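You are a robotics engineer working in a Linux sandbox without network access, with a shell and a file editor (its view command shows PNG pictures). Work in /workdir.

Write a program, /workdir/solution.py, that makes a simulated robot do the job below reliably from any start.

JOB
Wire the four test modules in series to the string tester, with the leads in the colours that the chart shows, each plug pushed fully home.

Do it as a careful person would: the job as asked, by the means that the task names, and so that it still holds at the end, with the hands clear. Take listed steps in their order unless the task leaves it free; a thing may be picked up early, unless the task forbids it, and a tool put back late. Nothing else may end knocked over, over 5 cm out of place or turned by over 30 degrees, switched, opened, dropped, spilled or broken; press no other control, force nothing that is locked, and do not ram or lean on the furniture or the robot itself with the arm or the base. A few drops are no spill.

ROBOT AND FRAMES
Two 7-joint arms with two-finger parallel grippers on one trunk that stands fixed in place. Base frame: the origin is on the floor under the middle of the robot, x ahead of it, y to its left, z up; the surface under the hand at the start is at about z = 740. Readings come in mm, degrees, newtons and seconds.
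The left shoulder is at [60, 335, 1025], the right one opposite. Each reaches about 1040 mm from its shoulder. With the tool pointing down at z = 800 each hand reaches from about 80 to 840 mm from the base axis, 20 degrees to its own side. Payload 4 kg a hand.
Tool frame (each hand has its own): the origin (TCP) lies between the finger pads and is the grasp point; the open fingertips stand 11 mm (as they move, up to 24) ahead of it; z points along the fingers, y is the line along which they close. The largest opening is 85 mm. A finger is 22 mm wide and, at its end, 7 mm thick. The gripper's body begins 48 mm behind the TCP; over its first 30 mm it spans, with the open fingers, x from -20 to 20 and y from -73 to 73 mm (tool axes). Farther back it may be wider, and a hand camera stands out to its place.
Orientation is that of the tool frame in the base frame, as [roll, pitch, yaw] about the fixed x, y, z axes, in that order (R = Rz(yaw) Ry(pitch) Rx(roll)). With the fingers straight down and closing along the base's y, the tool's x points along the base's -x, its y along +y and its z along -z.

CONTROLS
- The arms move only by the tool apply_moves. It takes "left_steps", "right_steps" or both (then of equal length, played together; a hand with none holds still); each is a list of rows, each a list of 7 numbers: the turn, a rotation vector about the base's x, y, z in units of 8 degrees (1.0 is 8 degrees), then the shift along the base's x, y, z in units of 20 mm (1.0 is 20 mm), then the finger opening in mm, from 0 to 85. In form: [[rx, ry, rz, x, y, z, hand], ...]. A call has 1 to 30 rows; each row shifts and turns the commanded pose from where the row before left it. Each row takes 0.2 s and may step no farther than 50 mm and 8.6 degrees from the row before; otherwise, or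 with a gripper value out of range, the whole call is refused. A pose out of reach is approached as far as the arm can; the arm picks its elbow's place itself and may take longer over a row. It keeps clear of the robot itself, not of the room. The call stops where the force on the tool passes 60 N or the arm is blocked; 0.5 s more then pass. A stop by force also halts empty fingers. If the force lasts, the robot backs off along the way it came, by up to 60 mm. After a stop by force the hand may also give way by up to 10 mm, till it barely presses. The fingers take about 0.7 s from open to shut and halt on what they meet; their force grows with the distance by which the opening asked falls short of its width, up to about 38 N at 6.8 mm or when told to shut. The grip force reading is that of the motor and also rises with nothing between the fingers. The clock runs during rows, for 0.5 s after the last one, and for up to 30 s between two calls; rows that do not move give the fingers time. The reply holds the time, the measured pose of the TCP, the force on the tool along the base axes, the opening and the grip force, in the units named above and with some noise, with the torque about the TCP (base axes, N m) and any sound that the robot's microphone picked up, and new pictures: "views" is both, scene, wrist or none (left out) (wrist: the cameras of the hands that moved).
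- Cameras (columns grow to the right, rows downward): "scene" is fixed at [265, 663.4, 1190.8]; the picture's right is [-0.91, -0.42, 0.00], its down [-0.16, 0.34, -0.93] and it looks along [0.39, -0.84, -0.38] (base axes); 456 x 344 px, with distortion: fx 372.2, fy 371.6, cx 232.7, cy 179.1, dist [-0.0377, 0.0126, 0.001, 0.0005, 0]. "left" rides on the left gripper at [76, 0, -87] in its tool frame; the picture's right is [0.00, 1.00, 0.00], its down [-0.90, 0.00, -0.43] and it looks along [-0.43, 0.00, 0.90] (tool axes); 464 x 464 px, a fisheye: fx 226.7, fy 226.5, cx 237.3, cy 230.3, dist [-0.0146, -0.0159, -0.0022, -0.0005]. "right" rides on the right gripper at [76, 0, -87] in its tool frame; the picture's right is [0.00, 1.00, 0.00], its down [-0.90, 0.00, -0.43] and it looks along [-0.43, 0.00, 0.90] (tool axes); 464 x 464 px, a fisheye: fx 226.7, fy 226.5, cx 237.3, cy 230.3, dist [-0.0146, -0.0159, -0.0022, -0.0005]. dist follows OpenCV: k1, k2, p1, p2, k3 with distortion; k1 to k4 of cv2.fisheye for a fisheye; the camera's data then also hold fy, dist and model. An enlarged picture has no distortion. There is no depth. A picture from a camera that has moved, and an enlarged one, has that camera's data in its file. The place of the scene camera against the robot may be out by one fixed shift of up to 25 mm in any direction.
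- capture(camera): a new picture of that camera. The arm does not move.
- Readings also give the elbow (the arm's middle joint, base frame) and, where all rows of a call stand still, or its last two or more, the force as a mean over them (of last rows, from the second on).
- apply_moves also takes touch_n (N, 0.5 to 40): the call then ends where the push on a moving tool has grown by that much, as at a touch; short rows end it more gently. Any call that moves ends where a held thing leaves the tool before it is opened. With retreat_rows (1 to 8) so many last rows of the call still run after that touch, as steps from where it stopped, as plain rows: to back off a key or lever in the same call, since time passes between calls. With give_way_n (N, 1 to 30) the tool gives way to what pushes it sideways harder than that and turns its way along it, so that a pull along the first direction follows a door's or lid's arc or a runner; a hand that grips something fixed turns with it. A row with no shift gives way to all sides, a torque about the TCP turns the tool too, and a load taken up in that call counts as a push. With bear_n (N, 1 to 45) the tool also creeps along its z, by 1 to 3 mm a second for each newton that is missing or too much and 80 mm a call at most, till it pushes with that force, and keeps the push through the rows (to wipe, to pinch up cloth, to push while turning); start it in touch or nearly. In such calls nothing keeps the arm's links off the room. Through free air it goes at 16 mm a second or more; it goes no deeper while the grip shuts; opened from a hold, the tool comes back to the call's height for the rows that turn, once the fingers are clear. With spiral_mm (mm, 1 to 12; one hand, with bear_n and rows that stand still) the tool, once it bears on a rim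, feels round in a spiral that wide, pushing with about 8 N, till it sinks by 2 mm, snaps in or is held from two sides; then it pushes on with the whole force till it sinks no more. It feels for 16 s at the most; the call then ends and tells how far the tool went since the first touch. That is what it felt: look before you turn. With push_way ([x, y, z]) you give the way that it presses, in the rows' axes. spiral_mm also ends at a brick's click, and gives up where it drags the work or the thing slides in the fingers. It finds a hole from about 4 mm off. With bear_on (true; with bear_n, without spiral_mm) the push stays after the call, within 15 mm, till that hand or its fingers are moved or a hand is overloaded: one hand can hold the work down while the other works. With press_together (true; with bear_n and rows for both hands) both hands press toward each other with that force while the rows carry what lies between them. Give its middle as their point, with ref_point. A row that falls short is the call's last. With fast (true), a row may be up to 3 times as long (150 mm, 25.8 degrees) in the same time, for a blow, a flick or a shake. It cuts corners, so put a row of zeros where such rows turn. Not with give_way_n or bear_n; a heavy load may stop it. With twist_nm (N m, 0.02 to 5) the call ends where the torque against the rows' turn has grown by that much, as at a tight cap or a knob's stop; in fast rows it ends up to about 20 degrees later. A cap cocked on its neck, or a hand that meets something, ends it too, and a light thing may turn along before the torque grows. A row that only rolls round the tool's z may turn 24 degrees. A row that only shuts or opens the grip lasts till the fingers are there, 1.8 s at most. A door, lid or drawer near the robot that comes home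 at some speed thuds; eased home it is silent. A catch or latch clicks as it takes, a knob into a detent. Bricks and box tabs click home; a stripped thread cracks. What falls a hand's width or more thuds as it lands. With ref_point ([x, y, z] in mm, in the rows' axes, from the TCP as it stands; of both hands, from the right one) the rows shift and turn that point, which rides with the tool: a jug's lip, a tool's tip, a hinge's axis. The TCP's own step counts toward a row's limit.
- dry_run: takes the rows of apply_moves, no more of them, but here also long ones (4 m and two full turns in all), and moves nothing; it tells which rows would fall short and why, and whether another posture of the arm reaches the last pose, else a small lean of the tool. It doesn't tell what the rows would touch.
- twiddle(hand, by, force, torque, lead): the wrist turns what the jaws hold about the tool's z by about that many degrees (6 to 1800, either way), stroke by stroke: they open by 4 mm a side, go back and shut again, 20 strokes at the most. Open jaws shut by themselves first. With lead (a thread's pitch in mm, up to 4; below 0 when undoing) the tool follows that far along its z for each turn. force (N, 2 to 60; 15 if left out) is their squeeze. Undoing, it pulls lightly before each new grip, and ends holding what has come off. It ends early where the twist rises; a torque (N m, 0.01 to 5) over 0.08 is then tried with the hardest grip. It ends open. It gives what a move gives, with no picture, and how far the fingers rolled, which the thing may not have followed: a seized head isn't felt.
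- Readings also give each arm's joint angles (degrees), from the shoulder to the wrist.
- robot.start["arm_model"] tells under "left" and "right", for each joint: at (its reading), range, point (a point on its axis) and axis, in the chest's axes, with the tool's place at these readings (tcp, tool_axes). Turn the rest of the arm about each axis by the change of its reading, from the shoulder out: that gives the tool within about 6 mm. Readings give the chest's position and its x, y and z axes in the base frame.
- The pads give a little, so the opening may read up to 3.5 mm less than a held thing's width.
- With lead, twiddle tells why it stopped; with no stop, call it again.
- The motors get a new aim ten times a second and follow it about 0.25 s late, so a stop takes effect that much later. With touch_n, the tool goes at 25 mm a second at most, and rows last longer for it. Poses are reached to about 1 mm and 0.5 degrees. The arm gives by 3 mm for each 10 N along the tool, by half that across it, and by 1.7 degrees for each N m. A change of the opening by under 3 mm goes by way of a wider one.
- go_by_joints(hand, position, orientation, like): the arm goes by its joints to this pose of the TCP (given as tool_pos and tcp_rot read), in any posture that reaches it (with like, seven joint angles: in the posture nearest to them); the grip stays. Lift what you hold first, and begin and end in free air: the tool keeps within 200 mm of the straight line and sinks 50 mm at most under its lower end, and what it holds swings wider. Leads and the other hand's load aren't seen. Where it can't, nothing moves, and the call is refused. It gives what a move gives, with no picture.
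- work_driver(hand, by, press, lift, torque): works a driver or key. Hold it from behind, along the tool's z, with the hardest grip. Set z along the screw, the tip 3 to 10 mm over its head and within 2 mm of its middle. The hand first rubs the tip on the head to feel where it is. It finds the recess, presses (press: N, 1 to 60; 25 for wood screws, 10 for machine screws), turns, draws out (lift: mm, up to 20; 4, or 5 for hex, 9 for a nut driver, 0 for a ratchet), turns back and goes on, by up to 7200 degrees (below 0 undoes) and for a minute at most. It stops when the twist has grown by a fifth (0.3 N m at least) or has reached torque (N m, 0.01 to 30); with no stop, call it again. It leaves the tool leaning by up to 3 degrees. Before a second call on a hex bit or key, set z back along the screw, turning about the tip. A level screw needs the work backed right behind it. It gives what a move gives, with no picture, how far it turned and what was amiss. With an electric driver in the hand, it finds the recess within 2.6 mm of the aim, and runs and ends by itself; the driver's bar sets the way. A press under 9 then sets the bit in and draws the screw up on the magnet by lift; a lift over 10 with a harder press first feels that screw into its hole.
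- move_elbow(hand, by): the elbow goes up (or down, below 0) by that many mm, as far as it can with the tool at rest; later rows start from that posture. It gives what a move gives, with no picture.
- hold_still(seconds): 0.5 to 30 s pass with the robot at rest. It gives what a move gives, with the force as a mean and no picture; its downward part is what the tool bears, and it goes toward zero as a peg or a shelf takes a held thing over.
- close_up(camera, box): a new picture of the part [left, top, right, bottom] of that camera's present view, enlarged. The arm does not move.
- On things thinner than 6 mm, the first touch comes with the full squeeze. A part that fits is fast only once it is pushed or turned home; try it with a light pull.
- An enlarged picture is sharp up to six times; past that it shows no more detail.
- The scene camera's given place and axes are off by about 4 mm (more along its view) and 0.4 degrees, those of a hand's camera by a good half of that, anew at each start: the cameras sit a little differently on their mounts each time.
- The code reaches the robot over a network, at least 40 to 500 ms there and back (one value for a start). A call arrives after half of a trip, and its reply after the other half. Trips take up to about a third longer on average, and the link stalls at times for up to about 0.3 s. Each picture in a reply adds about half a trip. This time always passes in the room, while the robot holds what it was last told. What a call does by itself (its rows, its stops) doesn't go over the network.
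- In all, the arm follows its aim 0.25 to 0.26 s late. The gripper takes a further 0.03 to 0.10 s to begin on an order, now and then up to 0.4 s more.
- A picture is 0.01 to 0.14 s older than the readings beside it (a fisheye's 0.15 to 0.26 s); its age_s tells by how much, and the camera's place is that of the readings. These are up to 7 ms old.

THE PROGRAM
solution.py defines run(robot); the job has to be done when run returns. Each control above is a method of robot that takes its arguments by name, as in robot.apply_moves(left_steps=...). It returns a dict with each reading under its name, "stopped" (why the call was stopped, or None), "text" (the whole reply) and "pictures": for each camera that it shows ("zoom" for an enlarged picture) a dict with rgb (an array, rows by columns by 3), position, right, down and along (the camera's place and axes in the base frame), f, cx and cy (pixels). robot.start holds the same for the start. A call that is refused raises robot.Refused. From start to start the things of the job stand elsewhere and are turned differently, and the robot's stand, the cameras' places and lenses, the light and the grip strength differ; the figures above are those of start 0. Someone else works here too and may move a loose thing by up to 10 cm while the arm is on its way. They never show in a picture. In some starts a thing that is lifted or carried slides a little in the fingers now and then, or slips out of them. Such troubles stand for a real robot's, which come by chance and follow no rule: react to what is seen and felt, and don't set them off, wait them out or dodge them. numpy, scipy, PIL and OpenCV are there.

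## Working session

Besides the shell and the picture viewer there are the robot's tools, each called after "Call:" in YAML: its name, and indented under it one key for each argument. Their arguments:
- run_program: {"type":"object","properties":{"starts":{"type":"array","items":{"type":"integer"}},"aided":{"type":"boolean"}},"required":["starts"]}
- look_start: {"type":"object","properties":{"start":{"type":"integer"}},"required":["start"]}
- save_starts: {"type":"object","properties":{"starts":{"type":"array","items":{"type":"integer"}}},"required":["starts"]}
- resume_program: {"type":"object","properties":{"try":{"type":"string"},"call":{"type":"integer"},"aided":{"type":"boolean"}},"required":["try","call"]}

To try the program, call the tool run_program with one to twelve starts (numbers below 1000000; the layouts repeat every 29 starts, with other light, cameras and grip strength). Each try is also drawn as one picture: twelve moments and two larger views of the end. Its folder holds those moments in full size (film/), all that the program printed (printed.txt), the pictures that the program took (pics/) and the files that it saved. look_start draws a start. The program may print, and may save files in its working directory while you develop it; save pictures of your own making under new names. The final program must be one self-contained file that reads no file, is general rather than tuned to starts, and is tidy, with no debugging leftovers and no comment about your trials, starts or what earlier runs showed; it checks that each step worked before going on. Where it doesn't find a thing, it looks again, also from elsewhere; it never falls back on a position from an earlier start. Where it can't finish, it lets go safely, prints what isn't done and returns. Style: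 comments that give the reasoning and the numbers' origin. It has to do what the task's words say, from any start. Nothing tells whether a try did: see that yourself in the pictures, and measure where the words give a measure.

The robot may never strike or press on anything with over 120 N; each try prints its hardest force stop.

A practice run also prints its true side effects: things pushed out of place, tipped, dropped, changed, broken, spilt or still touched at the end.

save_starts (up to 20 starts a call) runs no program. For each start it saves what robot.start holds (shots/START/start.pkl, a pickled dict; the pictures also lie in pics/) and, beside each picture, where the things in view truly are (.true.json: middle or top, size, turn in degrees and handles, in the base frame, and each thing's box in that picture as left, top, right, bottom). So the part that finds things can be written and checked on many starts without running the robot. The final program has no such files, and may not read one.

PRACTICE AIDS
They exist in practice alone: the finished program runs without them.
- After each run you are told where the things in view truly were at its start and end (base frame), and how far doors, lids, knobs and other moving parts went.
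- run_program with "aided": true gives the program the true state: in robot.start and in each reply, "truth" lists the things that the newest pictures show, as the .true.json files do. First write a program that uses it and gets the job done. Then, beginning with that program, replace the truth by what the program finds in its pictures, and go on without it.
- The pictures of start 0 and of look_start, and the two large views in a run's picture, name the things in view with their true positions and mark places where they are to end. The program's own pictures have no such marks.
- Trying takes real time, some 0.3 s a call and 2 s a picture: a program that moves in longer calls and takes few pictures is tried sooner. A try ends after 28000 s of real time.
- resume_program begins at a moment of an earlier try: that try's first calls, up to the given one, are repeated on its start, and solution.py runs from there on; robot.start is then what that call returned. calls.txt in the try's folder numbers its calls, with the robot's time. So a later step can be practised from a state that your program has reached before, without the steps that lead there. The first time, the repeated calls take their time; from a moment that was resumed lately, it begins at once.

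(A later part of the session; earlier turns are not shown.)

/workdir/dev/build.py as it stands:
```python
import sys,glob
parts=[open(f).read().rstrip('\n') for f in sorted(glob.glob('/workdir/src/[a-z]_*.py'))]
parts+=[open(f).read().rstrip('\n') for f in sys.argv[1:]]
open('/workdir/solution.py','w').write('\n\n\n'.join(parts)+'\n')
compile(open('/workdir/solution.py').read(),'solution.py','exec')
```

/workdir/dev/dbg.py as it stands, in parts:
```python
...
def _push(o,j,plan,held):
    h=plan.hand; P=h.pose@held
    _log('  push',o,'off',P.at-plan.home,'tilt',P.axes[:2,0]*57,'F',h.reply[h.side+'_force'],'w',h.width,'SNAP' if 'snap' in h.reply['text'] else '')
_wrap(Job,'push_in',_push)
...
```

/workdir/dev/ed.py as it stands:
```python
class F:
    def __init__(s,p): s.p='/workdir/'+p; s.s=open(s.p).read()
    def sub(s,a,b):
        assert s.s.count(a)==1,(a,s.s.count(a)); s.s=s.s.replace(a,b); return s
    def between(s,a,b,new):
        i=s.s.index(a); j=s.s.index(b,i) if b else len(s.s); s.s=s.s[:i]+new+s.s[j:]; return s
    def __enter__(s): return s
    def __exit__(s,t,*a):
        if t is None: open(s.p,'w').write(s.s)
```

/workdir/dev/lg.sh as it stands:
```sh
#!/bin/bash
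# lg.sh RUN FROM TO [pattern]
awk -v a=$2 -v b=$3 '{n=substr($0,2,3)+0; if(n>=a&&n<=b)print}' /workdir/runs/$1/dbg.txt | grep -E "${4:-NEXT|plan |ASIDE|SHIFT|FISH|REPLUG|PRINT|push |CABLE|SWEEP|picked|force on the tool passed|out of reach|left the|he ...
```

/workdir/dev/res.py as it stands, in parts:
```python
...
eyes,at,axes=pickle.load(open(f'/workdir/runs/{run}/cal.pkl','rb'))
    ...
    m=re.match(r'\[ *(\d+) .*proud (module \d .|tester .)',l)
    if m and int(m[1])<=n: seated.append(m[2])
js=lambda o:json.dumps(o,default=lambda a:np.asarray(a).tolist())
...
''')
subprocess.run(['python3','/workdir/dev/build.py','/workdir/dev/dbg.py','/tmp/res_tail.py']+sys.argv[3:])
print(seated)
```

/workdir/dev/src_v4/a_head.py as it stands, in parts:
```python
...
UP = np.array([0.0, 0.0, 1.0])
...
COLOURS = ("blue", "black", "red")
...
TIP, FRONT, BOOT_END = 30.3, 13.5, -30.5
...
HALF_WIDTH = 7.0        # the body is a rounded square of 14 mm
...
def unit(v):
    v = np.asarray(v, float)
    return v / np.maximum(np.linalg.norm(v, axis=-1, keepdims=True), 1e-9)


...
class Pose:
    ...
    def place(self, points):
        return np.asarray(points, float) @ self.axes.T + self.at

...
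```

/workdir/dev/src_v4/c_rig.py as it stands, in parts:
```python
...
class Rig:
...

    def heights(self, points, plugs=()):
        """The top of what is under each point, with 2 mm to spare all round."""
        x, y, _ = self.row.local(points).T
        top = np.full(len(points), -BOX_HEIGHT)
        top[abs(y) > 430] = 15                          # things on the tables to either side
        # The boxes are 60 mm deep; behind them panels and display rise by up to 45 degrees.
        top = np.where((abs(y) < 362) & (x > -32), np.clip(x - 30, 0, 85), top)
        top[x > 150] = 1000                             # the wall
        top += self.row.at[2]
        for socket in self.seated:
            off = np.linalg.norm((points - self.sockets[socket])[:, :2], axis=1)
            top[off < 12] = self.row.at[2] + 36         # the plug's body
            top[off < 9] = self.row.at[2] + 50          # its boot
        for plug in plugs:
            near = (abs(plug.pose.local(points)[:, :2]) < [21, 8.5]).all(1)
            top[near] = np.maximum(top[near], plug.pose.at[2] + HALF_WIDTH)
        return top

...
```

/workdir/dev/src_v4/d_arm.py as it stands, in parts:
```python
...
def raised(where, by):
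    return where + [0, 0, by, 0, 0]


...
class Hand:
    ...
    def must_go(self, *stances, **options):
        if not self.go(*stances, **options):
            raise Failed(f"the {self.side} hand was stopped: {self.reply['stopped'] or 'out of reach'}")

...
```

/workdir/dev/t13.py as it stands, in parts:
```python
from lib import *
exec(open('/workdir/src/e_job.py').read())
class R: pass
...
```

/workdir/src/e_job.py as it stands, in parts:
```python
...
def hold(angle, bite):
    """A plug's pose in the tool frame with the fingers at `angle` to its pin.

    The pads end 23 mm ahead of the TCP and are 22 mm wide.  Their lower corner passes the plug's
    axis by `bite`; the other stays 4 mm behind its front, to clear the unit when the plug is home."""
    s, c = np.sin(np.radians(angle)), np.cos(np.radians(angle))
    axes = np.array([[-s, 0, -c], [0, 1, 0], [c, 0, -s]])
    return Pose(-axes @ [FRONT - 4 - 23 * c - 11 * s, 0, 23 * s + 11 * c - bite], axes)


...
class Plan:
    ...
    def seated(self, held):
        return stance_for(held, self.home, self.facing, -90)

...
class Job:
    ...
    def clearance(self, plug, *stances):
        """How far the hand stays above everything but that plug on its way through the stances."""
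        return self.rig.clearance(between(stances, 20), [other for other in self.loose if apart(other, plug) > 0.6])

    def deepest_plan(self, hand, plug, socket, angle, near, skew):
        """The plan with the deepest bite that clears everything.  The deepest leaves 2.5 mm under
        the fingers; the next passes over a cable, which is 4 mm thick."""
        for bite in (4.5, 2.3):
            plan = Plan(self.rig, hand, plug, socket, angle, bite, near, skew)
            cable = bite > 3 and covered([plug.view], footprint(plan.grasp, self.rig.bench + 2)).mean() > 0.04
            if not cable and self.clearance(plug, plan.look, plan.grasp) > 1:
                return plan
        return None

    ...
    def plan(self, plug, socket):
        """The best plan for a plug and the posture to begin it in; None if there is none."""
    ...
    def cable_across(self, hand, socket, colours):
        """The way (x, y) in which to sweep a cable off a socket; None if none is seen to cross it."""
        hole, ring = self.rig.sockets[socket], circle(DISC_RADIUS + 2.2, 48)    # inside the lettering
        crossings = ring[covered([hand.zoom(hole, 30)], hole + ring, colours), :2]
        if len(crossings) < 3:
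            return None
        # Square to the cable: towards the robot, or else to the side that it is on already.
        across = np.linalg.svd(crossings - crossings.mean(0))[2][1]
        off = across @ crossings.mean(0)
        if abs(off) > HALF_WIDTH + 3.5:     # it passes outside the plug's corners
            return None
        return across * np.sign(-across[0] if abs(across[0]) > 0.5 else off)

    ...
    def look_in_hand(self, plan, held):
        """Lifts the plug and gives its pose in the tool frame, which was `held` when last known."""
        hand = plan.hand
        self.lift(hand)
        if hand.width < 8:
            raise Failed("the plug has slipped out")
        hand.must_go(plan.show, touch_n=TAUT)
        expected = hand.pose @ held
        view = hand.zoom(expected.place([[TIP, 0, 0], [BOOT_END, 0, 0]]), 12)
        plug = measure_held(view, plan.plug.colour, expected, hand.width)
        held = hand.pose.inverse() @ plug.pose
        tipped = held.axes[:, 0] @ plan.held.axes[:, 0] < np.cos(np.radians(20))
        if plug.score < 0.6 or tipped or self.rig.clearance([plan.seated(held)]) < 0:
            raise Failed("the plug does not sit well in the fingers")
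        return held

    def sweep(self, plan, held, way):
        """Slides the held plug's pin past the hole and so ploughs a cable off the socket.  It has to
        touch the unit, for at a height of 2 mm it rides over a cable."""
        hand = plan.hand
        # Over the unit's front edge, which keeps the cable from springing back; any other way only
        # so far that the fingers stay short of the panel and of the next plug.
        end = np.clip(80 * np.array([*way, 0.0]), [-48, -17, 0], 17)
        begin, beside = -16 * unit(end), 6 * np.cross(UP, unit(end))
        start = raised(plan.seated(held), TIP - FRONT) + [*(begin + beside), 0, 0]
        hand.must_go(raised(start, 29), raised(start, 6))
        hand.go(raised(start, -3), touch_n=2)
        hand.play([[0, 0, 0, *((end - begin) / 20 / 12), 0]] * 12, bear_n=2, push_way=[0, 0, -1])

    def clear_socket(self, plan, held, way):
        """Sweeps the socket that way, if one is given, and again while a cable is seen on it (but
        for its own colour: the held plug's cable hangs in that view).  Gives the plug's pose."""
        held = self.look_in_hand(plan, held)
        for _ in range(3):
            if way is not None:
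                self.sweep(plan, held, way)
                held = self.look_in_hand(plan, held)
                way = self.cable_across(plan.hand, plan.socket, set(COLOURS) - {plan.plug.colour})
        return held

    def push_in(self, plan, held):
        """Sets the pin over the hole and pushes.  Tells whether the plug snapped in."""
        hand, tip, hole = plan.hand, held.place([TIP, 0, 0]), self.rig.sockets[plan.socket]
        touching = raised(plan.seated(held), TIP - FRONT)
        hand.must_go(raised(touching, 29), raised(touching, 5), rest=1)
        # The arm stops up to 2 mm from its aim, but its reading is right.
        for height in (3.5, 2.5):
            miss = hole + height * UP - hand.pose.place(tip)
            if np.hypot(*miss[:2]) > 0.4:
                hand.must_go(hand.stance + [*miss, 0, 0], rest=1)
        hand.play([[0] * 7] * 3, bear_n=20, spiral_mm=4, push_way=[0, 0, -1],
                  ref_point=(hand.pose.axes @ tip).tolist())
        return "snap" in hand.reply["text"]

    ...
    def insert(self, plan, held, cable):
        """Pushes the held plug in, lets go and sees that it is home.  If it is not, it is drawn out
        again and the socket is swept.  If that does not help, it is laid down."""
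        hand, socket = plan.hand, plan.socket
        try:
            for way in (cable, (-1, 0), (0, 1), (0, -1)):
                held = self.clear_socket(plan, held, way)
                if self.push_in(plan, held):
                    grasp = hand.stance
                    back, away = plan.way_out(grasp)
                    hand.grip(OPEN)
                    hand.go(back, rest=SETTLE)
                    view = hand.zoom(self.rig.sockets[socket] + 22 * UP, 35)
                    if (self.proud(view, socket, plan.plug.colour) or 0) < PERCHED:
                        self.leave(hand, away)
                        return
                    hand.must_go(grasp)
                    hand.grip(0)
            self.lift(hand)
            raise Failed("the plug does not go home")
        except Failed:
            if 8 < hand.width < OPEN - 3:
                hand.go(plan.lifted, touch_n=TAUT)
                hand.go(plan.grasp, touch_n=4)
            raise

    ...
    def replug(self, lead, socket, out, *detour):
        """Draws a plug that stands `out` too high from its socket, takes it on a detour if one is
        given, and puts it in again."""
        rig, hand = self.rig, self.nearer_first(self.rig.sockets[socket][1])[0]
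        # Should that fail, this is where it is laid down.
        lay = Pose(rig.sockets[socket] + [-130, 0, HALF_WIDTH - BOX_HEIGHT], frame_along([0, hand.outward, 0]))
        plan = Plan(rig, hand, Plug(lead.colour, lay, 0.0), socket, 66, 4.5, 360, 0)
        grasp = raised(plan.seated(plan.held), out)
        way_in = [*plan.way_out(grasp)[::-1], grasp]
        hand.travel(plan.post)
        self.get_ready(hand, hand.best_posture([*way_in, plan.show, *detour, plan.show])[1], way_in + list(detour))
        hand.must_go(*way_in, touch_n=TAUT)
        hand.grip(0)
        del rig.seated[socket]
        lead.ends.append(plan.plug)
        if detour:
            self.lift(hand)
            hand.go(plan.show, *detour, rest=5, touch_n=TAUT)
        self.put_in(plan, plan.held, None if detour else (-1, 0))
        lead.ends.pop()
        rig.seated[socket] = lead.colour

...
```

View /workdir/view/a.png

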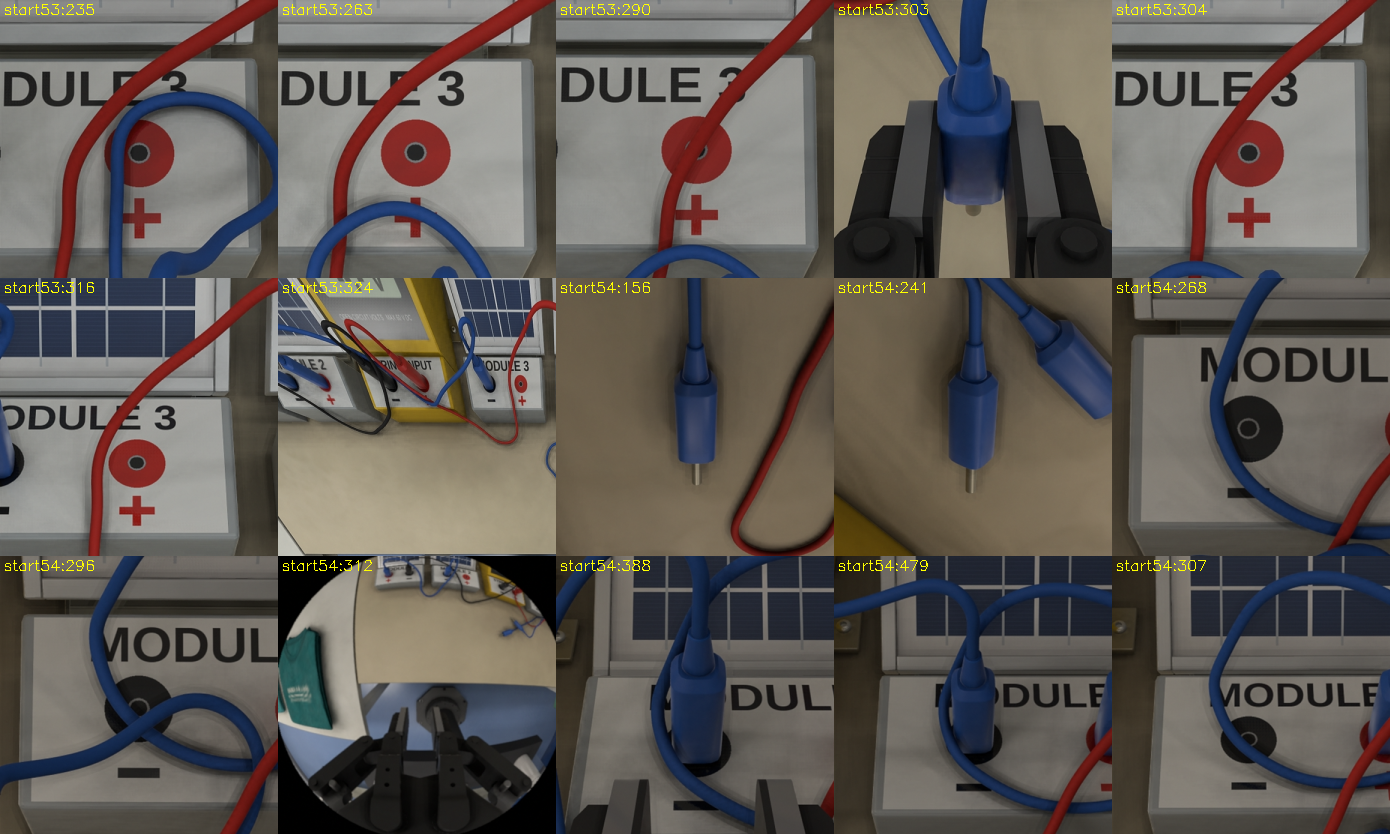

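```bash
cd /workdir/dev; python3 - <<'E'
from ed import F
with F('src/c_rig.py') as f:
    f.sub('''    def heights(self''','''    def outer_side(self, socket):
        """1 if the socket is the left one of its unit, else -1."""
        other = socket[:-1] + ("-" if socket[-1] == "+" else "+")
        return np.sign(self.sockets[socket][1] - self.sockets[other][1])

    def heights(self''')
with F('src/e_job.py') as f:
    f.sub("the other stays 4 mm behind its front, to clear the unit when the plug is home.","the other stays 7 mm behind its front, to clear a cable on the unit at the end.")
    f.sub("[FRONT - 4 - 23 * c","[FRONT - 7 - 23 * c")
    f.sub('''        # Square to the cable: towards the robot, or else to the side that it is on already.
''','')
    f.sub('''        off = across @ crossings.mean(0)
        if abs(off) > HALF_WIDTH + 3.5:     # it passes outside the plug's corners
            return None
        return across * np.sign(-across[0] if abs(across[0]) > 0.5 else off)''','''        if abs(across @ crossings.mean(0)) > HALF_WIDTH + 3.5:      # it passes outside the plug's corners
            return None
        # Square to the cable, and towards the unit's front or its nearer side.
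        return across * np.sign(across @ [-1, 0.6 * self.rig.outer_side(socket)])''')
    f.between('''        hand = plan.hand
        # Over the unit's front edge''','''        hand.must_go(raised(start, 29)''','''        hand, over = plan.hand, raised(plan.seated(held), TIP - FRONT)
        # Over the unit's front or side edge, which keeps the cable from springing back; any other
        # way only so far that the fingers stay short of the panel and of the next plug.
        end = np.clip(80 * np.array([*way, 0.0]), [-48, -46, 0], [17, 46, 0])
        if end[1] * self.rig.outer_side(plan.socket) < 0 or self.rig.clearance([over + [*end, 0, 0]]) < 2:
            end[1] = np.clip(end[1], -17, 17)
        begin, beside = -16 * unit(end), 6 * np.cross(UP, unit(end))
        start = over + [*(begin + beside), 0, 0]
''')
    f.between('''    def clear_socket(self''','''    def push_in(''','''    def clear_socket(self, plan, held, way):
        """Sweeps the socket that way, and again while a cable is seen on it (but for one of the held
        plug's colour, as its own may hang in that view).  Gives the plug's pose in the hand."""
        for _ in range(3):
            if way is not None:
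                self.sweep(plan, held, way)
                held = self.look_in_hand(plan, held)
                way = self.cable_across(plan.hand, plan.socket, set(COLOURS) - {plan.plug.colour})
        return held

''')
    f.sub('''            for way in (cable, (-1, 0), (0, 1), (0, -1)):
                held = self.clear_socket(plan, held, way)
''','''            for guess in (None, (-1, 0), (0, outer), (-0.7, -0.7 * outer)):
                held = self.look_in_hand(plan, held)
                if guess:
                    cable = self.cable_across(hand, socket, COLOURS)
                held = self.clear_socket(plan, held, guess if cable is None else cable)
''')
    f.sub('''        hand, socket = plan.hand, plan.socket
        try:
            for guess''','''        hand, socket, outer = plan.hand, plan.socket, self.rig.outer_side(plan.socket)
        try:
            for guess''')
with F('dev/dbg.py') as f:
    f.sub("""'SNAP' if 'snap' in h.reply['text'] else '')""","""'SNAP' if 'snap' in h.reply['text'] else '',[t['centre'][2] for t in _S['truth'] if 'plug' in t['name'] and np.linalg.norm(np.array(t['centre'])-plan.home)<20])""")
E
cd ..; W=120 dev/lg.sh 024_start53 205 236 "NEXT|CABLE|SWEEP|push|PRINT|proud" | sed 's/ err\[[^]]*\]//g';  W=120 dev/lg.sh 024_start54 140 250 "NEXT|push|PRINT|proud" | sed 's/ err\[[^]]*\]//g'; sed -n 212,220p runs/024_start53/calls.txt | tr '\n' ';'; sed -n 230,240p runs/024_start54/calls.txt | tr '\n' ';'
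```

```text
[212]   push True off [-0.53  0.03 -0.16] F [1.1, 0.6, 1.6] w 14.0 SNAP
[215]   proud module 1 - -0.08636624333223608 [[748.0, 265.0, 790.0]]
[218] NEXT blue[ 602.6 -324.4  747.3] b-70 p0 s0.98 module 3 + clutter 0.00 swept 0.0
[220]   CABLE module 3 + [0.32 0.95]
[231]   SWEEP [0.3 0.9]
[235]   CABLE module 3 + [0.26 0.96]
[144]   push True off [ 0.53 -0.34 -0.96] F [1.0, -0.1, 1.0] w 15.8 SNAP
[147]   proud module 4 - -0.16698867572688414 [[748.0, -375.0, 790.0]]
[150] NEXT blue[626.7 -94.8 746.8] b88 p0 s0.83 module 3 - clutter 0.05 swept 0.5
[173]   push False off [-0.04  0.25  0.23] F [0.2, -3.7, 9.7] w 13.8 
[188]   proud module 3 - None []
[188] PRINT Trying again: the plug does not sit well in the fingers
[194] NEXT red[ 558.  -256.1  746.8] b-97 p0 s0.98 tester + clutter 0.00 swept 2.0
[209]   push True off [-0.18 -0.05  0.08] F [0.3, 0.1, 0.5] w 13.9 SNAP
[212]   proud tester + -0.0998192011509218 [[748.0, -80.0, 789.0]]
[216] NEXT red[ 518.7 -247.3  746.8] b-113 p0 s1.02 module 4 + clutter 0.00 swept 2.0
[230]   push True off [ 0.61 -0.01 -0.4 ] F [0.1, -0.8, -0.1] w 14.1 SNAP
[233]   proud module 4 + -0.40439887302477473 [[748.0, -325.0, 790.0]]
[236] NEXT blue[648.  -89.7 746.8] b57 p0 s0.96 module 3 - clutter 0.05 swept 0.0
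212 437.4 s apply_moves;213 438.4 s apply_moves;214 439.6 s apply_moves;215 439.6 s close_up;216 450.0 s apply_moves;217 450.1 s capture;218 450.3 s capture;219 450.7 s close_up;220 450.9 s close_up;230 455.6 s apply_moves;231 456.6 s apply_moves;232 458.0 s apply_moves;233 458.1 s close_up;234 468.4 s apply_moves;235 468.4 s capture;236 468.5 s capture;237 468.9 s close_up;238 469.1 s close_up;239 470.9 s apply_moves;240 475.3 s apply_moves;
```

```bash
cd /workdir; sed -i "s/if m and int(m\[1\])<=n: seated/if m and int(m[1])<=n and 'None' not in l: seated/" dev/res.py; python3 dev/res.py 024_start53 216
```

```text
['tester +', 'module 4 +', 'module 3 -', 'module 2 +', 'module 2 -', 'module 1 +', 'tester -', 'module 1 -']
```

Call:
resume_program:
  try: "024_start53"
  call: 216
  aided: true

```text
start 53: the program ran to its end; ended at 590 s after 82 calls; force stops 0; side effects: none; picture: runs/025_start53/film.png
truly, at the start (base frame, mm): black tester lead middle [514.0, 59.0, 743.0]; black banana plug middle [500.0, 202.0, 747.0], turned 39.0 degrees; black banana plug middle [542.0, 200.0, 747.0], turned 132.0 degrees; red tester lead middle [591.0, -49.0, 743.0]; red banana plug middle [547.0, -168.0, 747.0], turned 1.0 degrees; red banana plug middle [581.0, -192.0, 747.0], turned 124.0 degrees; blue link lead middle [628.0, 112.0, 743.0]; blue banana plug middle [622.0, 216.0, 747.0], turned 153.0 degrees; blue banana plug middle [664.0, 214.0, 747.0], turned 39.0 degrees; blue link lead middle [685.0, -68.0, 743.0]; blue banana plug middle [628.0, 31.0, 747.0], turned 174.0 degrees; blue banana plug middle [662.0, 55.0, 747.0], turned 180.0 degrees; blue link lead middle [596.0, -223.0, 743.0]; blue banana plug middle [563.0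, -340.0, 747.0], turned 67.0 degrees; blue banana plug middle [602.0, -325.0, 747.0], turned 174.0 degrees
truly, at the end (base frame, mm): black tester lead middle [731.0, 119.0, 802.0]; black banana plug middle [748.0, 265.0, 790.0], turned 0.0 degrees; black banana plug middle [748.0, 20.0, 790.0], turned 0.0 degrees; red tester lead middle [725.0, -129.0, 793.0]; red banana plug middle [748.0, -275.0, 790.0], turned 180.0 degrees; red banana plug middle [748.0, -30.0, 790.0], turned -178.0 degrees; blue link lead middle [753.0, 201.0, 839.0]; blue banana plug middle [748.0, 315.0, 790.0], turned 1.0 degrees; blue banana plug middle [748.0, 175.0, 790.0], turned 1.0 degrees; blue link lead middle [744.0, -26.0, 812.0]; blue banana plug middle [748.0, -135.0, 790.0], turned 0.0 degrees; blue banana plug middle [748.0, 125.0, 790.0], turned -91.0 degrees; blue link lead middle [738.0, -250.0, 806.0]; blue banana plug middle [748.0, -325.0, 790.0], turned 178.0 degrees; blue banana plug middle [748.0, -185.0, 790.0], turned -179.0 degrees; corner cap middle [567.0, -550.0, 747.0], turned 4.0 degrees
real 452
```

```bash
cd /workdir; python3 dev/res.py 024_start54 234
```

```text
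['tester -', 'module 1 -', 'module 2 -', 'module 1 +', 'module 3 +', 'module 4 -', 'tester +', 'module 4 +']
```

Call:
resume_program:
  try: "024_start54"
  call: 234
  aided: true

```text
start 54: the program ran to its end; ended at 722 s after 137 calls; force stops 0; side effects: none; picture: runs/026_start54/film.png
truly, at the start (base frame, mm): black tester lead middle [507.0, 54.0, 743.0]; black banana plug middle [544.0, 193.0, 747.0], turned 16.0 degrees; black banana plug middle [583.0, 177.0, 747.0], turned 18.0 degrees; red tester lead middle [570.0, -115.0, 743.0]; red banana plug middle [518.0, -249.0, 747.0], turned 36.0 degrees; red banana plug middle [557.0, -258.0, 747.0], turned 126.0 degrees; blue link lead middle [623.0, 167.0, 743.0]; blue banana plug middle [559.0, 273.0, 747.0], turned 157.0 degrees; blue banana plug middle [600.0, 282.0, 747.0], turned 149.0 degrees; blue link lead middle [599.0, -218.0, 744.0]; blue banana plug middle [567.0, -98.0, 747.0], turned -93.0 degrees; blue banana plug middle [627.0, -97.0, 747.0], turned 33.0 degrees; blue link lead middle [631.0, -165.0, 747.0]; blue banana plug middle [638.0, -286.0, 747.0], turned -173.0 degrees; blue banana plug middle [679.0, -275.0, 747.0], turned 177.0 degrees
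truly, at the end (base frame, mm): black tester lead middle [729.0, 64.0, 794.0]; black banana plug middle [748.0, 215.0, 790.0], turned 1.0 degrees; black banana plug middle [748.0, -30.0, 789.0], turned 1.0 degrees; red tester lead middle [701.0, -180.0, 785.0]; red banana plug middle [748.0, -325.0, 790.0], turned -180.0 degrees; red banana plug middle [748.0, -80.0, 790.0], turned -160.0 degrees; blue link lead middle [729.0, 171.0, 806.0]; blue banana plug middle [748.0, 265.0, 789.0], turned 1.0 degrees; blue banana plug middle [748.0, 125.0, 790.0], turned 0.0 degrees; blue link lead middle [741.0, -70.0, 824.0]; blue banana plug middle [748.0, -185.0, 790.0], turned 22.0 degrees; blue banana plug middle [748.0, 75.0, 790.0], turned 21.0 degrees; blue link lead middle [747.0, -255.0, 810.0]; blue banana plug middle [748.0, -375.0, 790.0], turned 115.0 degrees; blue banana plug middle [748.0, -235.0, 790.0], turned -179.0 degrees; corner cap middle [567.0, -600.0, 747.0], turned 4.0 degrees
Trying again: the plug has slipped out
aside
real 654
```

```bash
cd /workdir; for r in 025_start53 026_start54; do echo $r; W=150 dev/lg.sh $r 0 999 "NEXT|CABLE|SWEEP|push|PRINT|held|ASIDE|FISH" | cut -c1-130; done
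```

```text
025_start53
[  7] NEXT blue[ 602.6 -325.5  747.3] b-70 p0 s0.97 err[ 0.6 -0.5  0.3] module 3 + clutter 0.05 swept 0.0
[  9]   CABLE module 3 + [-0.38 -0.92]
[ 17]   held [0.38 0.09 0.07] [-0.   -1.12  0.45] blue[ 641.2 -183.8  834.6] b-180 p-54 s0.97 err[-0.8  0.2 -0.4]
[ 20]   SWEEP [-0.4 -0.9]
[ 23]   held [ 0.33 -0.27 -0.25] [-0.    0.03 -1.39] blue[ 643.8 -184.1  833.6] b178 p-54 s1.00 err[-0.2 -0.1 -0.4]
[ 27]    >> apply_moves the right tool went since the first touch: [0.1, 0.2, -15.9] | heard: snap | stopped in row 3 (right hand)
[ 27]   push True off [ 0.94 -0.18 -0.81] F [0.5, 0.4, 0.3] w 13.9 SNAP [790.0]
[ 33] NEXT blue[ 572.9 -307.1  747.3] b-96 p0 s0.94 err[-0.1 -0.1  0.3] module 4 - clutter 0.00 swept 0.0
[ 44]   held [0.07 0.34 0.32] [ 0.   -0.33  1.26] blue[ 643.8 -323.9  835.3] b-178 p-55 s1.00 err[-0.2  0.1 -0.7]
[ 48]    >> apply_moves the right tool went since the first touch: [-0.8, -0.2, -15.9] | heard: snap | stopped in row 3 (right han
[ 48]   push True off [-0.13  0.11 -0.84] F [1.5, 0.1, 0.5] w 14.2 SNAP [790.0]
026_start54
[  7] NEXT blue[647.4 -89.8 746.8] b57 p0 s0.96 err[ 1.4  3.2 -3.2] module 3 - clutter 0.05 swept 0.0
[  9]   CABLE module 3 - [-0.38  0.92]
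[ 18]   held [ 1.42  0.31 -2.03] [ 0.   -1.69  0.07] blue[ 644.7 -182.8  829.5] b-179 p-53 s0.94 err[-0.3 -0.8 -0.5]
[ 21]   SWEEP [-0.4  0.9]
[ 24]   held [-1.32 -0.16 -7.49] [-0.02 13.22 -0.25] blue[ 652.  -185.4  829.2] b180 p-67 s0.73 err[ 0.   1.6 -1.8]
[ 29]    >> apply_moves the right tool went since the first touch: [-4.2, -2.1, -8.1] | stopped in row 3 (right hand): the held th
[ 29]   push False off [-2.57 -3.11  6.87] F [0.0, 0.0, -0.1] w 0.1  []
[ 34] PRINT Trying again: the plug has slipped out
[ 41] NEXT blue[614.7 -49.3 746.8] b118 p0 s0.94 err[-0.3  1.7 -1.2] module 3 - clutter 0.00 swept 0.0
[ 43]   CABLE module 3 - [-0.82  0.57]
[ 52]   held [0.34 0.17 0.3 ] [-0.   -0.58 -0.66] blue[ 644.1 -183.7  835.5] b179 p-54 s1.00 err[ 0.1  0.3 -1.5]
[ 55]   SWEEP [-0.8  0.6]
[ 58]   held [-0.17  0.07 -0.32] [-0.    2.56  0.42] blue[ 645.  -183.7  836.7] b180 p-57 s1.00 err[-0.  -0.7 -2.3]
[ 63]    >> apply_moves the right tool went since the first touch: [-0.4, -0.2, -6.8] | heard: snap | stopped in row 3 (right hand
[ 63]   push True off [ 0.07 -0.45 -1.47] F [0.8, 0.5, 0.1] w 15.7 SNAP [790.0]
[ 70] NEXT blue[ 688.4 -179.   746.8] b-85 p0 s0.89 err[ 1.4  3.  -0.2] module 2 + clutter 0.51 swept 0.0
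[ 85]   ASIDE blue[ 687.3 -181.3  747.3] b-86 p-1 s0.96 err[ 42.3 -17.3  -2.7] -> blue[ 618.1 -152.6  746.8] b0 p0 s0.00 err[-26.9
[ 89] NEXT blue[ 647.6 -161.2  746.8] b-105 p0 s0.97 err[ 2.6  2.8 -3.2] module 2 + clutter 0.06 swept 0.0
[101]   held [ 1.24  0.18 -0.78] [ 0.   -0.93 -0.22] blue[641.3  74.  832.9] b180 p-54 s0.97 err[-0.7  0.  -0.1]
[105]    >> apply_moves the right tool went since the first touch: [0.0, -0.2, -6.5] | heard: snap | stopped in row 3 (right hand)
[105]   push True off [-0.07 -0.44 -0.62] F [1.2, 0.7, 1.5] w 15.5 SNAP [790.0]
```

```bash
cd /workdir/dev; python3 - <<'E'
from ed import F
with F('src/e_job.py') as f:
    f.sub('''        tipped = held.axes[:, 0] @ plan.held.axes[:, 0] < np.cos(np.radians(20))
        if plug.score < 0.6 or tipped or self''','''        # With its axis over 5 mm past the pads' ends it is held by its rounded edge, and a push frees it.
        insecure = held.place([-5, 0, 0])[2] > 28.5 or held.axes[:, 0] @ plan.held.axes[:, 0] < np.cos(np.radians(20))
        if plug.score < 0.5 or insecure or self''')
    f.sub("The deepest leaves 2.5 mm under","The deepest leaves 1.7 mm under")
    f.sub("for bite in (4.5, 2.3):","for bite in (5.3, 2.5):")
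    f.sub("* 12, bear_n=2, push_way=[0, 0, -1])","* 12, bear_n=2, push_way=[0, 0, -1], touch_n=5)")
    f.sub("socket, 66, 4.5, 360, 0)","socket, 66, 9, 360, 0)")
E
cd ..; python3 dev/res.py 024_start54 234
```

```text
['tester -', 'module 1 -', 'module 2 -', 'module 1 +', 'module 3 +', 'module 4 -', 'tester +', 'module 4 +']
```

Call:
resume_program:
  try: "024_start54"
  call: 234
  aided: true

```text
start 54: the program ran to its end; ended at 632 s after 86 calls; force stops 0; side effects: none; picture: runs/027_start54/film.png
truly, at the start (base frame, mm): black tester lead middle [507.0, 54.0, 743.0]; black banana plug middle [544.0, 193.0, 747.0], turned 16.0 degrees; black banana plug middle [583.0, 177.0, 747.0], turned 18.0 degrees; red tester lead middle [570.0, -115.0, 743.0]; red banana plug middle [518.0, -249.0, 747.0], turned 36.0 degrees; red banana plug middle [557.0, -258.0, 747.0], turned 126.0 degrees; blue link lead middle [623.0, 167.0, 743.0]; blue banana plug middle [559.0, 273.0, 747.0], turned 157.0 degrees; blue banana plug middle [600.0, 282.0, 747.0], turned 149.0 degrees; blue link lead middle [599.0, -218.0, 744.0]; blue banana plug middle [567.0, -98.0, 747.0], turned -93.0 degrees; blue banana plug middle [627.0, -97.0, 747.0], turned 33.0 degrees; blue link lead middle [631.0, -165.0, 747.0]; blue banana plug middle [638.0, -286.0, 747.0], turned -173.0 degrees; blue banana plug middle [679.0, -275.0, 747.0], turned 177.0 degrees
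truly, at the end (base frame, mm): black tester lead middle [729.0, 64.0, 794.0]; black banana plug middle [748.0, 215.0, 790.0], turned 1.0 degrees; black banana plug middle [748.0, -30.0, 789.0], turned 1.0 degrees; red tester lead middle [721.0, -174.0, 796.0]; red banana plug middle [748.0, -325.0, 790.0], turned -180.0 degrees; red banana plug middle [748.0, -80.0, 789.0], turned -161.0 degrees; blue link lead middle [729.0, 171.0, 806.0]; blue banana plug middle [748.0, 265.0, 789.0], turned 1.0 degrees; blue banana plug middle [748.0, 125.0, 790.0], turned 0.0 degrees; blue link lead middle [738.0, -78.0, 817.0]; blue banana plug middle [748.0, 75.0, 790.0], turned -2.0 degrees; blue banana plug middle [748.0, -185.0, 790.0], turned 170.0 degrees; blue link lead middle [748.0, -254.0, 809.0]; blue banana plug middle [748.0, -375.0, 790.0], turned 115.0 degrees; blue banana plug middle [748.0, -235.0, 790.0], turned -177.0 degrees; corner cap middle [567.0, -600.0, 747.0], turned 4.0 degrees
real 138
```

```bash
cd /workdir; r=$(ls runs | tail -1); grep -vE "survey|measure|margin" runs/$r/dbg.txt | sed -n 3,40p | sed 's/; the commanded.*//; s/ *[0-9]*s *[0-9]*r\]/]/' | cut -c1-170
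```

```text
[  7] NEXT blue[648.1 -89.4 746.8] b57 p0 s0.95 err[ 2.1  3.6 -3.2] module 3 - clutter 0.05 swept 0.0
[  8]   plan module 3 - right 66 0 [ 639. -102.  770.  237.   24.] 
[  9]   CABLE module 3 - [-0.36  0.93]
[ 10]      mv 6 [485.8, 293.9, 1000.1] F [-0.2, 0.0, -0.4] w 21.7
[ 11]      mv 19 [641.6, -101.4, 832.8] F [-1.1, 0.5, -0.1] w 21.7
[ 13]      mv 2 [643.0, -100.8, 784.4] F [0.6, 0.2, -0.2] w 21.7
[ 14]      mv 1 [639.6, -102.4, 770.2] F [0.4, 0.4, -0.2] w 21.7
[ 15]      mv 1 [639.6, -102.6, 770.1] F [0.0, 0.4, -0.5] w 15.7
[ 15]   picked w 15.7 err [ 0.29 -0.16 -0.19] (66, 2.5)
[ 16]      mv 1 [638.1, -103.9, 813.1] F [-0.5, -0.5, -0.1] w 15.7
[ 17]      mv 17 [634.4, -181.0, 854.3] F [-0.8, 0.6, -0.8] w 15.7
[ 18]   held [0.04 0.33 1.71] [ 0.   -5.84  0.61] blue[ 644.3 -181.3  831.6] b-179 p-49 s0.94 err[-0.7  0.7 -1.4]
[ 19]      mv 7 [734.0, -200.0, 819.1] F [-0.2, 0.8, 0.3] w 15.7
[ 20]    >> apply_moves stopped in row 1 (right hand): the force on the tool changed by as much as was asked
[ 20]      mv 1 [733.9, -199.6, 816.0] F [-0.5, 0.8, 2.0] w 15.7
[ 21]    bear from [ 733.9 -199.6  816. ]
[ 21]      mv 12 [696.7, -139.6, 814.6] F [-0.1, -0.1, -0.1] w 15.6
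[ 21]   SWEEP [-0.4  0.9]
[ 22]      mv 1 [696.3, -139.9, 858.5] F [0.0, -0.2, -0.6] w 15.6
[ 23]      mv 6 [633.0, -186.1, 857.6] F [0.1, 0.1, 0.1] w 15.6
[ 24]   held [-1.86 -0.   -0.06] [ 0.   -2.05  0.06] blue[ 644.2 -186.5  836.4] b-179 p-47 s0.97 err[-0.8 -0.5 -2.6]
[ 26]      mv 8 [726.1, -185.4, 821.6] F [-0.6, 0.8, -0.3] w 15.6
[ 27]      mv 2 [725.7, -183.7, 815.9] F [-0.2, 0.8, -0.7] w 15.6
[ 28]      mv 2 [724.6, -184.1, 816.0] F [-0.5, -0.1, 0.0] w 15.6
[ 29]    bear from [ 747.42 -184.7   777.76]
[ 29]      mv 3 [726.3, -184.7, 795.1] F [0.9, -0.9, 1.5] w 15.0
[ 29]   push True off [ 1.01 -0.04 -1.77] tilt [1.29 0.46] F [0.9, -0.9, 1.5] w 15.0 SNAP [790.0]
[ 30]      mv 1 [726.4, -185.4, 795.5] F [-0.7, -1.6, 2.4] w 22.1
[ 31]      mv 4 [682.4, -184.0, 806.1] F [0.3, -0.8, 0.2] w 22.1
[ 32]   proud module 3 - -0.14244227969595613 [[748.0, -185.0, 790.0]]
[ 33]      mv 12 [539.8, -262.7, 972.2] F [0.0, -1.5, 0.6] w 22.1
[ 34]      mv 6 [536.3, 151.3, 971.5] F [0.5, -0.9, 0.0] w 21.7
[ 36] NEXT blue[615.9 -56.3 746.8] b110 p0 s0.92 err[-0.1  1.7 -0.2] module 2 + clutter 0.00 swept 0.0
[ 37]   plan module 2 + right 66 0 [621. -69. 767. 290.  24.] repose
[ 39]      mv 10 [485.3, 469.7, 1002.2] F [-0.3, -0.6, 0.4] w 21.7
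[ 40]    joints right [-33.  54. -89.  89.  58.  87. -55.] -> [-33.  51. -84.  89.  55.  83. -53.]
[ 41]      mv 13 [622.6, -68.8, 834.2] F [0.7, 0.1, 0.6] w 22.1
[ 43]      mv 2 [623.4, -68.6, 786.3] F [-0.1, 0.1, -0.2] w 22.1
```

```bash
cd /workdir; ls; wc -l src/*; cat dev/build.py; cat dev/dbg.py; cat dev/lg.sh
```

```text
dev
pics
runs
shots
solution.py
src
start0
view
  105 src/a_head.py
  357 src/b_vision.py
  142 src/c_rig.py
  221 src/d_arm.py
  695 src/e_job.py
 1520 total
import sys,glob
parts=[open(f).read().rstrip('\n') for f in sorted(glob.glob('/workdir/src/[a-z]_*.py'))]
parts+=[open(f).read().rstrip('\n') for f in sys.argv[1:]]
open('/workdir/solution.py','w').write('\n\n\n'.join(parts)+'\n')
compile(open('/workdir/solution.py').read(),'solution.py','exec')
# ---- debugging tail (never part of the final program)
import time as _time, json as _json, pickle as _pickle
np.set_printoptions(precision=2,suppress=True,linewidth=220)
_LOG=open('dbg.txt','w'); _T0=_time.time(); _S={'n':0,'clock':0,'truth':[],'last':{}}
def _log(*a):
    print(f"[{_S['n']:3d} {_S['clock']:5.0f}s {_time.time()-_T0:5.0f}r]",*a,file=_LOG,flush=True)
def _pl(p):
    b,q=angles_of(p.pose.axes[:,0]); tt=[np.array(t['centre']) for t in _S['truth'] if t['name']==p.colour+' banana plug']
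    e=''
    if tt: t=min(tt,key=lambda t:np.linalg.norm(t-p.pose.at)); e=f" err{(p.pose.at-t).round(1)}"
    return f"{p.colour}{p.pose.at.round(1)} b{b:.0f} p{q:.0f} s{p.score:.2f}{e}"
class _Spy:
    def __init__(s,r): s._r=r; s.start=r.start; s.Refused=r.Refused
    def __getattr__(s,k):
        f=getattr(s._r,k)
        def g(**kw):
            try: o=f(**kw)
            except s._r.Refused as e: _log('REFUSED',k,e); raise
            _S['n']+=1; _S['clock']=o.get('clock',_S['clock'])
            if 'left_tool_pos' in o: _S['last']=o
            if o.get('truth'): _S['truth']=o['truth']
            ex=[l[:200] for l in o['text'].split('\n') if any(w in l for w in('heard','stopped','out of reach','first touch','short','slid','left the'))]
            if ex: _log('   >>',k,' | '.join(ex))
            if 'bear_n' in kw: _log('   bear from',_S['prev'][[a for a in kw if '_steps' in a][0][:-6]+'_tool_pos']+np.array(kw.get('ref_point',[0,0,0])))
            if _S.get('verbose') and k=='apply_moves':
                sd=[a for a in kw if '_steps' in a][0][:-6]; _log('     mv',len(kw[sd+'_steps']),o[sd+'_tool_pos'],'F',o[sd+'_force'],'w',o[sd+'_opening'])
            _S['prev']=_S['last']
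            if k=='go_by_joints': _log('   joints',kw['hand'],np.round(kw['like']),'->',np.round(o[kw['hand']+'_joint angles']))
            for cam,p in (o.get('pictures') or {}).items():
                _S['pic']=_S.get('pic',0)+1
                cv2.imwrite(f"p{_S['n']:03d}.png",np.asarray(p['rgb'])[:,:,::-1])
                _json.dump({**{a:(np.asarray(b).tolist() if not isinstance(b,str) else b) for a,b in p.items() if a!='rgb'},'side':kw.get('camera'),'truth':o.get('truth'),'tool':[_S['last'].get(kw.get('camera','')+x) for x in('_tool_pos','_tcp_rot')]},open(f"p{_S['n']:03d}.json",'w'))
            return o
        return g
def _wrap(cls,name,after):
    f=getattr(cls,name) if cls else globals()[name]
    def g(*a,**k):
        o=f(*a,**k); after(o,*a,**k); return o
    if cls: setattr(cls,name,g)
    else: globals()[name]=g
def _setup(o,j,*a):
    _log('rig',j.rig.row.at,np.degrees(rotvec(j.rig.row.axes)),[h.mount.at-CAMERA for h in j.hands],{k[-3:]:int(v[1]) for k,v in j.rig.sockets.items()})
    _pickle.dump(({h.side:{'mount':(h.mount.at,h.mount.axes),'gain':h.gain} for h in j.hands},j.rig.row.at,j.rig.row.axes),open('cal.pkl','wb'))
_wrap(Job,'set_up',_setup)
def _cal(o,row,m,sights):
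    r=[]
    for side,v,n,px in sights:
        v.pose=v.tool@o[1][side]; d=o[0].place(DISC_PLACES[n]); r.append(np.linalg.norm(v.project(d)-px)*v.mm_per_pixel(d))
    _log('cal',len(r),np.round(r,2))
_wrap(None,'calibrate',_cal)
_wrap(Job,'survey',lambda o,j,*a:_log('survey','; '.join(_pl(p) for p in j.loose)))
_wrap(None,'measure_plug',lambda o,v,*a,**k:_log('  measure',len(v),_pl(o)))
_wrap(Job,'choices',lambda o,j:_log('NEXT',*([_pl(o[0][1]),o[0][2],'clutter %.2f'%j.clutter(o[0][1]),'swept %.1f'%j.swept_up(o[0][0],[p for p in o[0][0].ends if p in j.loose],o[0][3])] if o else [])))
_wrap(Job,'plan',lambda o,j,p,sock:_log('  plan',sock,*([o[0].hand.side,o[0].angle,o[0].skew,o[0].grasp.round(),'repose' if o[1] is not None else ''] if o else ['NONE',_pl(p)])))
_wrap(Job,'pick',lambda o,j,*a:_log('  picked w',o.hand.width,'err',o.hand.pose.at-o.grasp[:3],(o.angle,round(float(23*np.sin(np.radians(o.angle))+11*np.cos(np.radians(o.angle))+(o.held.axes.T@o.held.at)[2]),1))))
_wrap(Job,'move_aside',lambda o,j,l,p:(_log('  ASIDE',_pl(p),'->',o and _pl(o)),_print('aside')))
_wrap(Job,'shift_lead',lambda o,j,g,d:o and _log('  SHIFT',g.round(),d.round()))
_wrap(Job,'fish',lambda o,j,l:(_log('  FISH',_pl(l.ends[0])),_print('fish')))
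_wrap(Job,'replug',lambda o,j,l,s,*a:(_log('  REPLUG',s),_print('replug')))
_wrap(None,'recognise',lambda o,L,P:L and L[0].colour=='blue' and len(L)>1 and _log('  margin',[(len(l.ends),round(l.margin,1)) for l in L]))
_wrap(Job,'cable_across',lambda o,j,h,s,c:o is not None and _log('  CABLE',s,o))
_wrap(Job,'sweep',lambda o,j,p,h,w:_log('  SWEEP',np.round(w,1)))
_wrap(Job,'inspect',lambda o,j:_log('INSPECT',o))
def _held(o,v,c,e,x):
    _log('  held',e.local(o.pose.at),np.degrees(rotvec(e.axes.T@o.pose.axes)),_pl(o))
_wrap(None,'measure_held',_held)
def _push(o,j,plan,held):
    h=plan.hand; P=h.pose@held
    _log('  push',o,'off',P.at-plan.home,'tilt',P.axes[:2,0]*57,'F',h.reply[h.side+'_force'],'w',h.width,'SNAP' if 'snap' in h.reply['text'] else '',[t['centre'][2] for t in _S['truth'] if 'plug' in t['name'] and np.linalg.norm(np.array(t['centre'])-plan.home)<20])
_wrap(Job,'push_in',_push)
_wrap(Job,'proud',lambda o,j,v,s,c:_log('  proud',s,o,[t['centre'] for t in _S['truth'] if 'plug' in t['name'] and np.linalg.norm(np.array(t['centre'])-j.rig.sockets[s])<40]))
_run=run; _print=print
def print(*a,**k):
    if 'file' in k: return _print(*a,**k)
    _log('PRINT',*a)
    if 'plug is in' not in str(a[0]): _print(*a,**k)
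def run(robot):
    r=_Spy(robot); _run(r)
    r.capture(camera='left'); r.capture(camera='right'); r.capture(camera='scene')
    L=[];cur=None
    for t in _S['truth']:
        if 'lead' in t['name']: cur=[t['name'][:3]]; L.append(cur)
        elif 'plug' in t['name'] and cur is not None: cur.append(t['centre'])
    _log('END',L)
    _print('real',round(_time.time()-_T0))
#!/bin/bash
# lg.sh RUN FROM TO [pattern]
awk -v a=$2 -v b=$3 '{n=substr($0,2,3)+0; if(n>=a&&n<=b)print}' /workdir/runs/$1/dbg.txt | grep -E "${4:-NEXT|plan |ASIDE|SHIFT|FISH|REPLUG|PRINT|push |CABLE|SWEEP|picked|force on the tool passed|out of reach|left the|heard: [^s]|joints}" | sed 's/; the commanded.*//; s/ *[0-9]*s *[0-9]*r\]/]/; s/tilt.*F/F/' | cut -c1-${W:-150}
```

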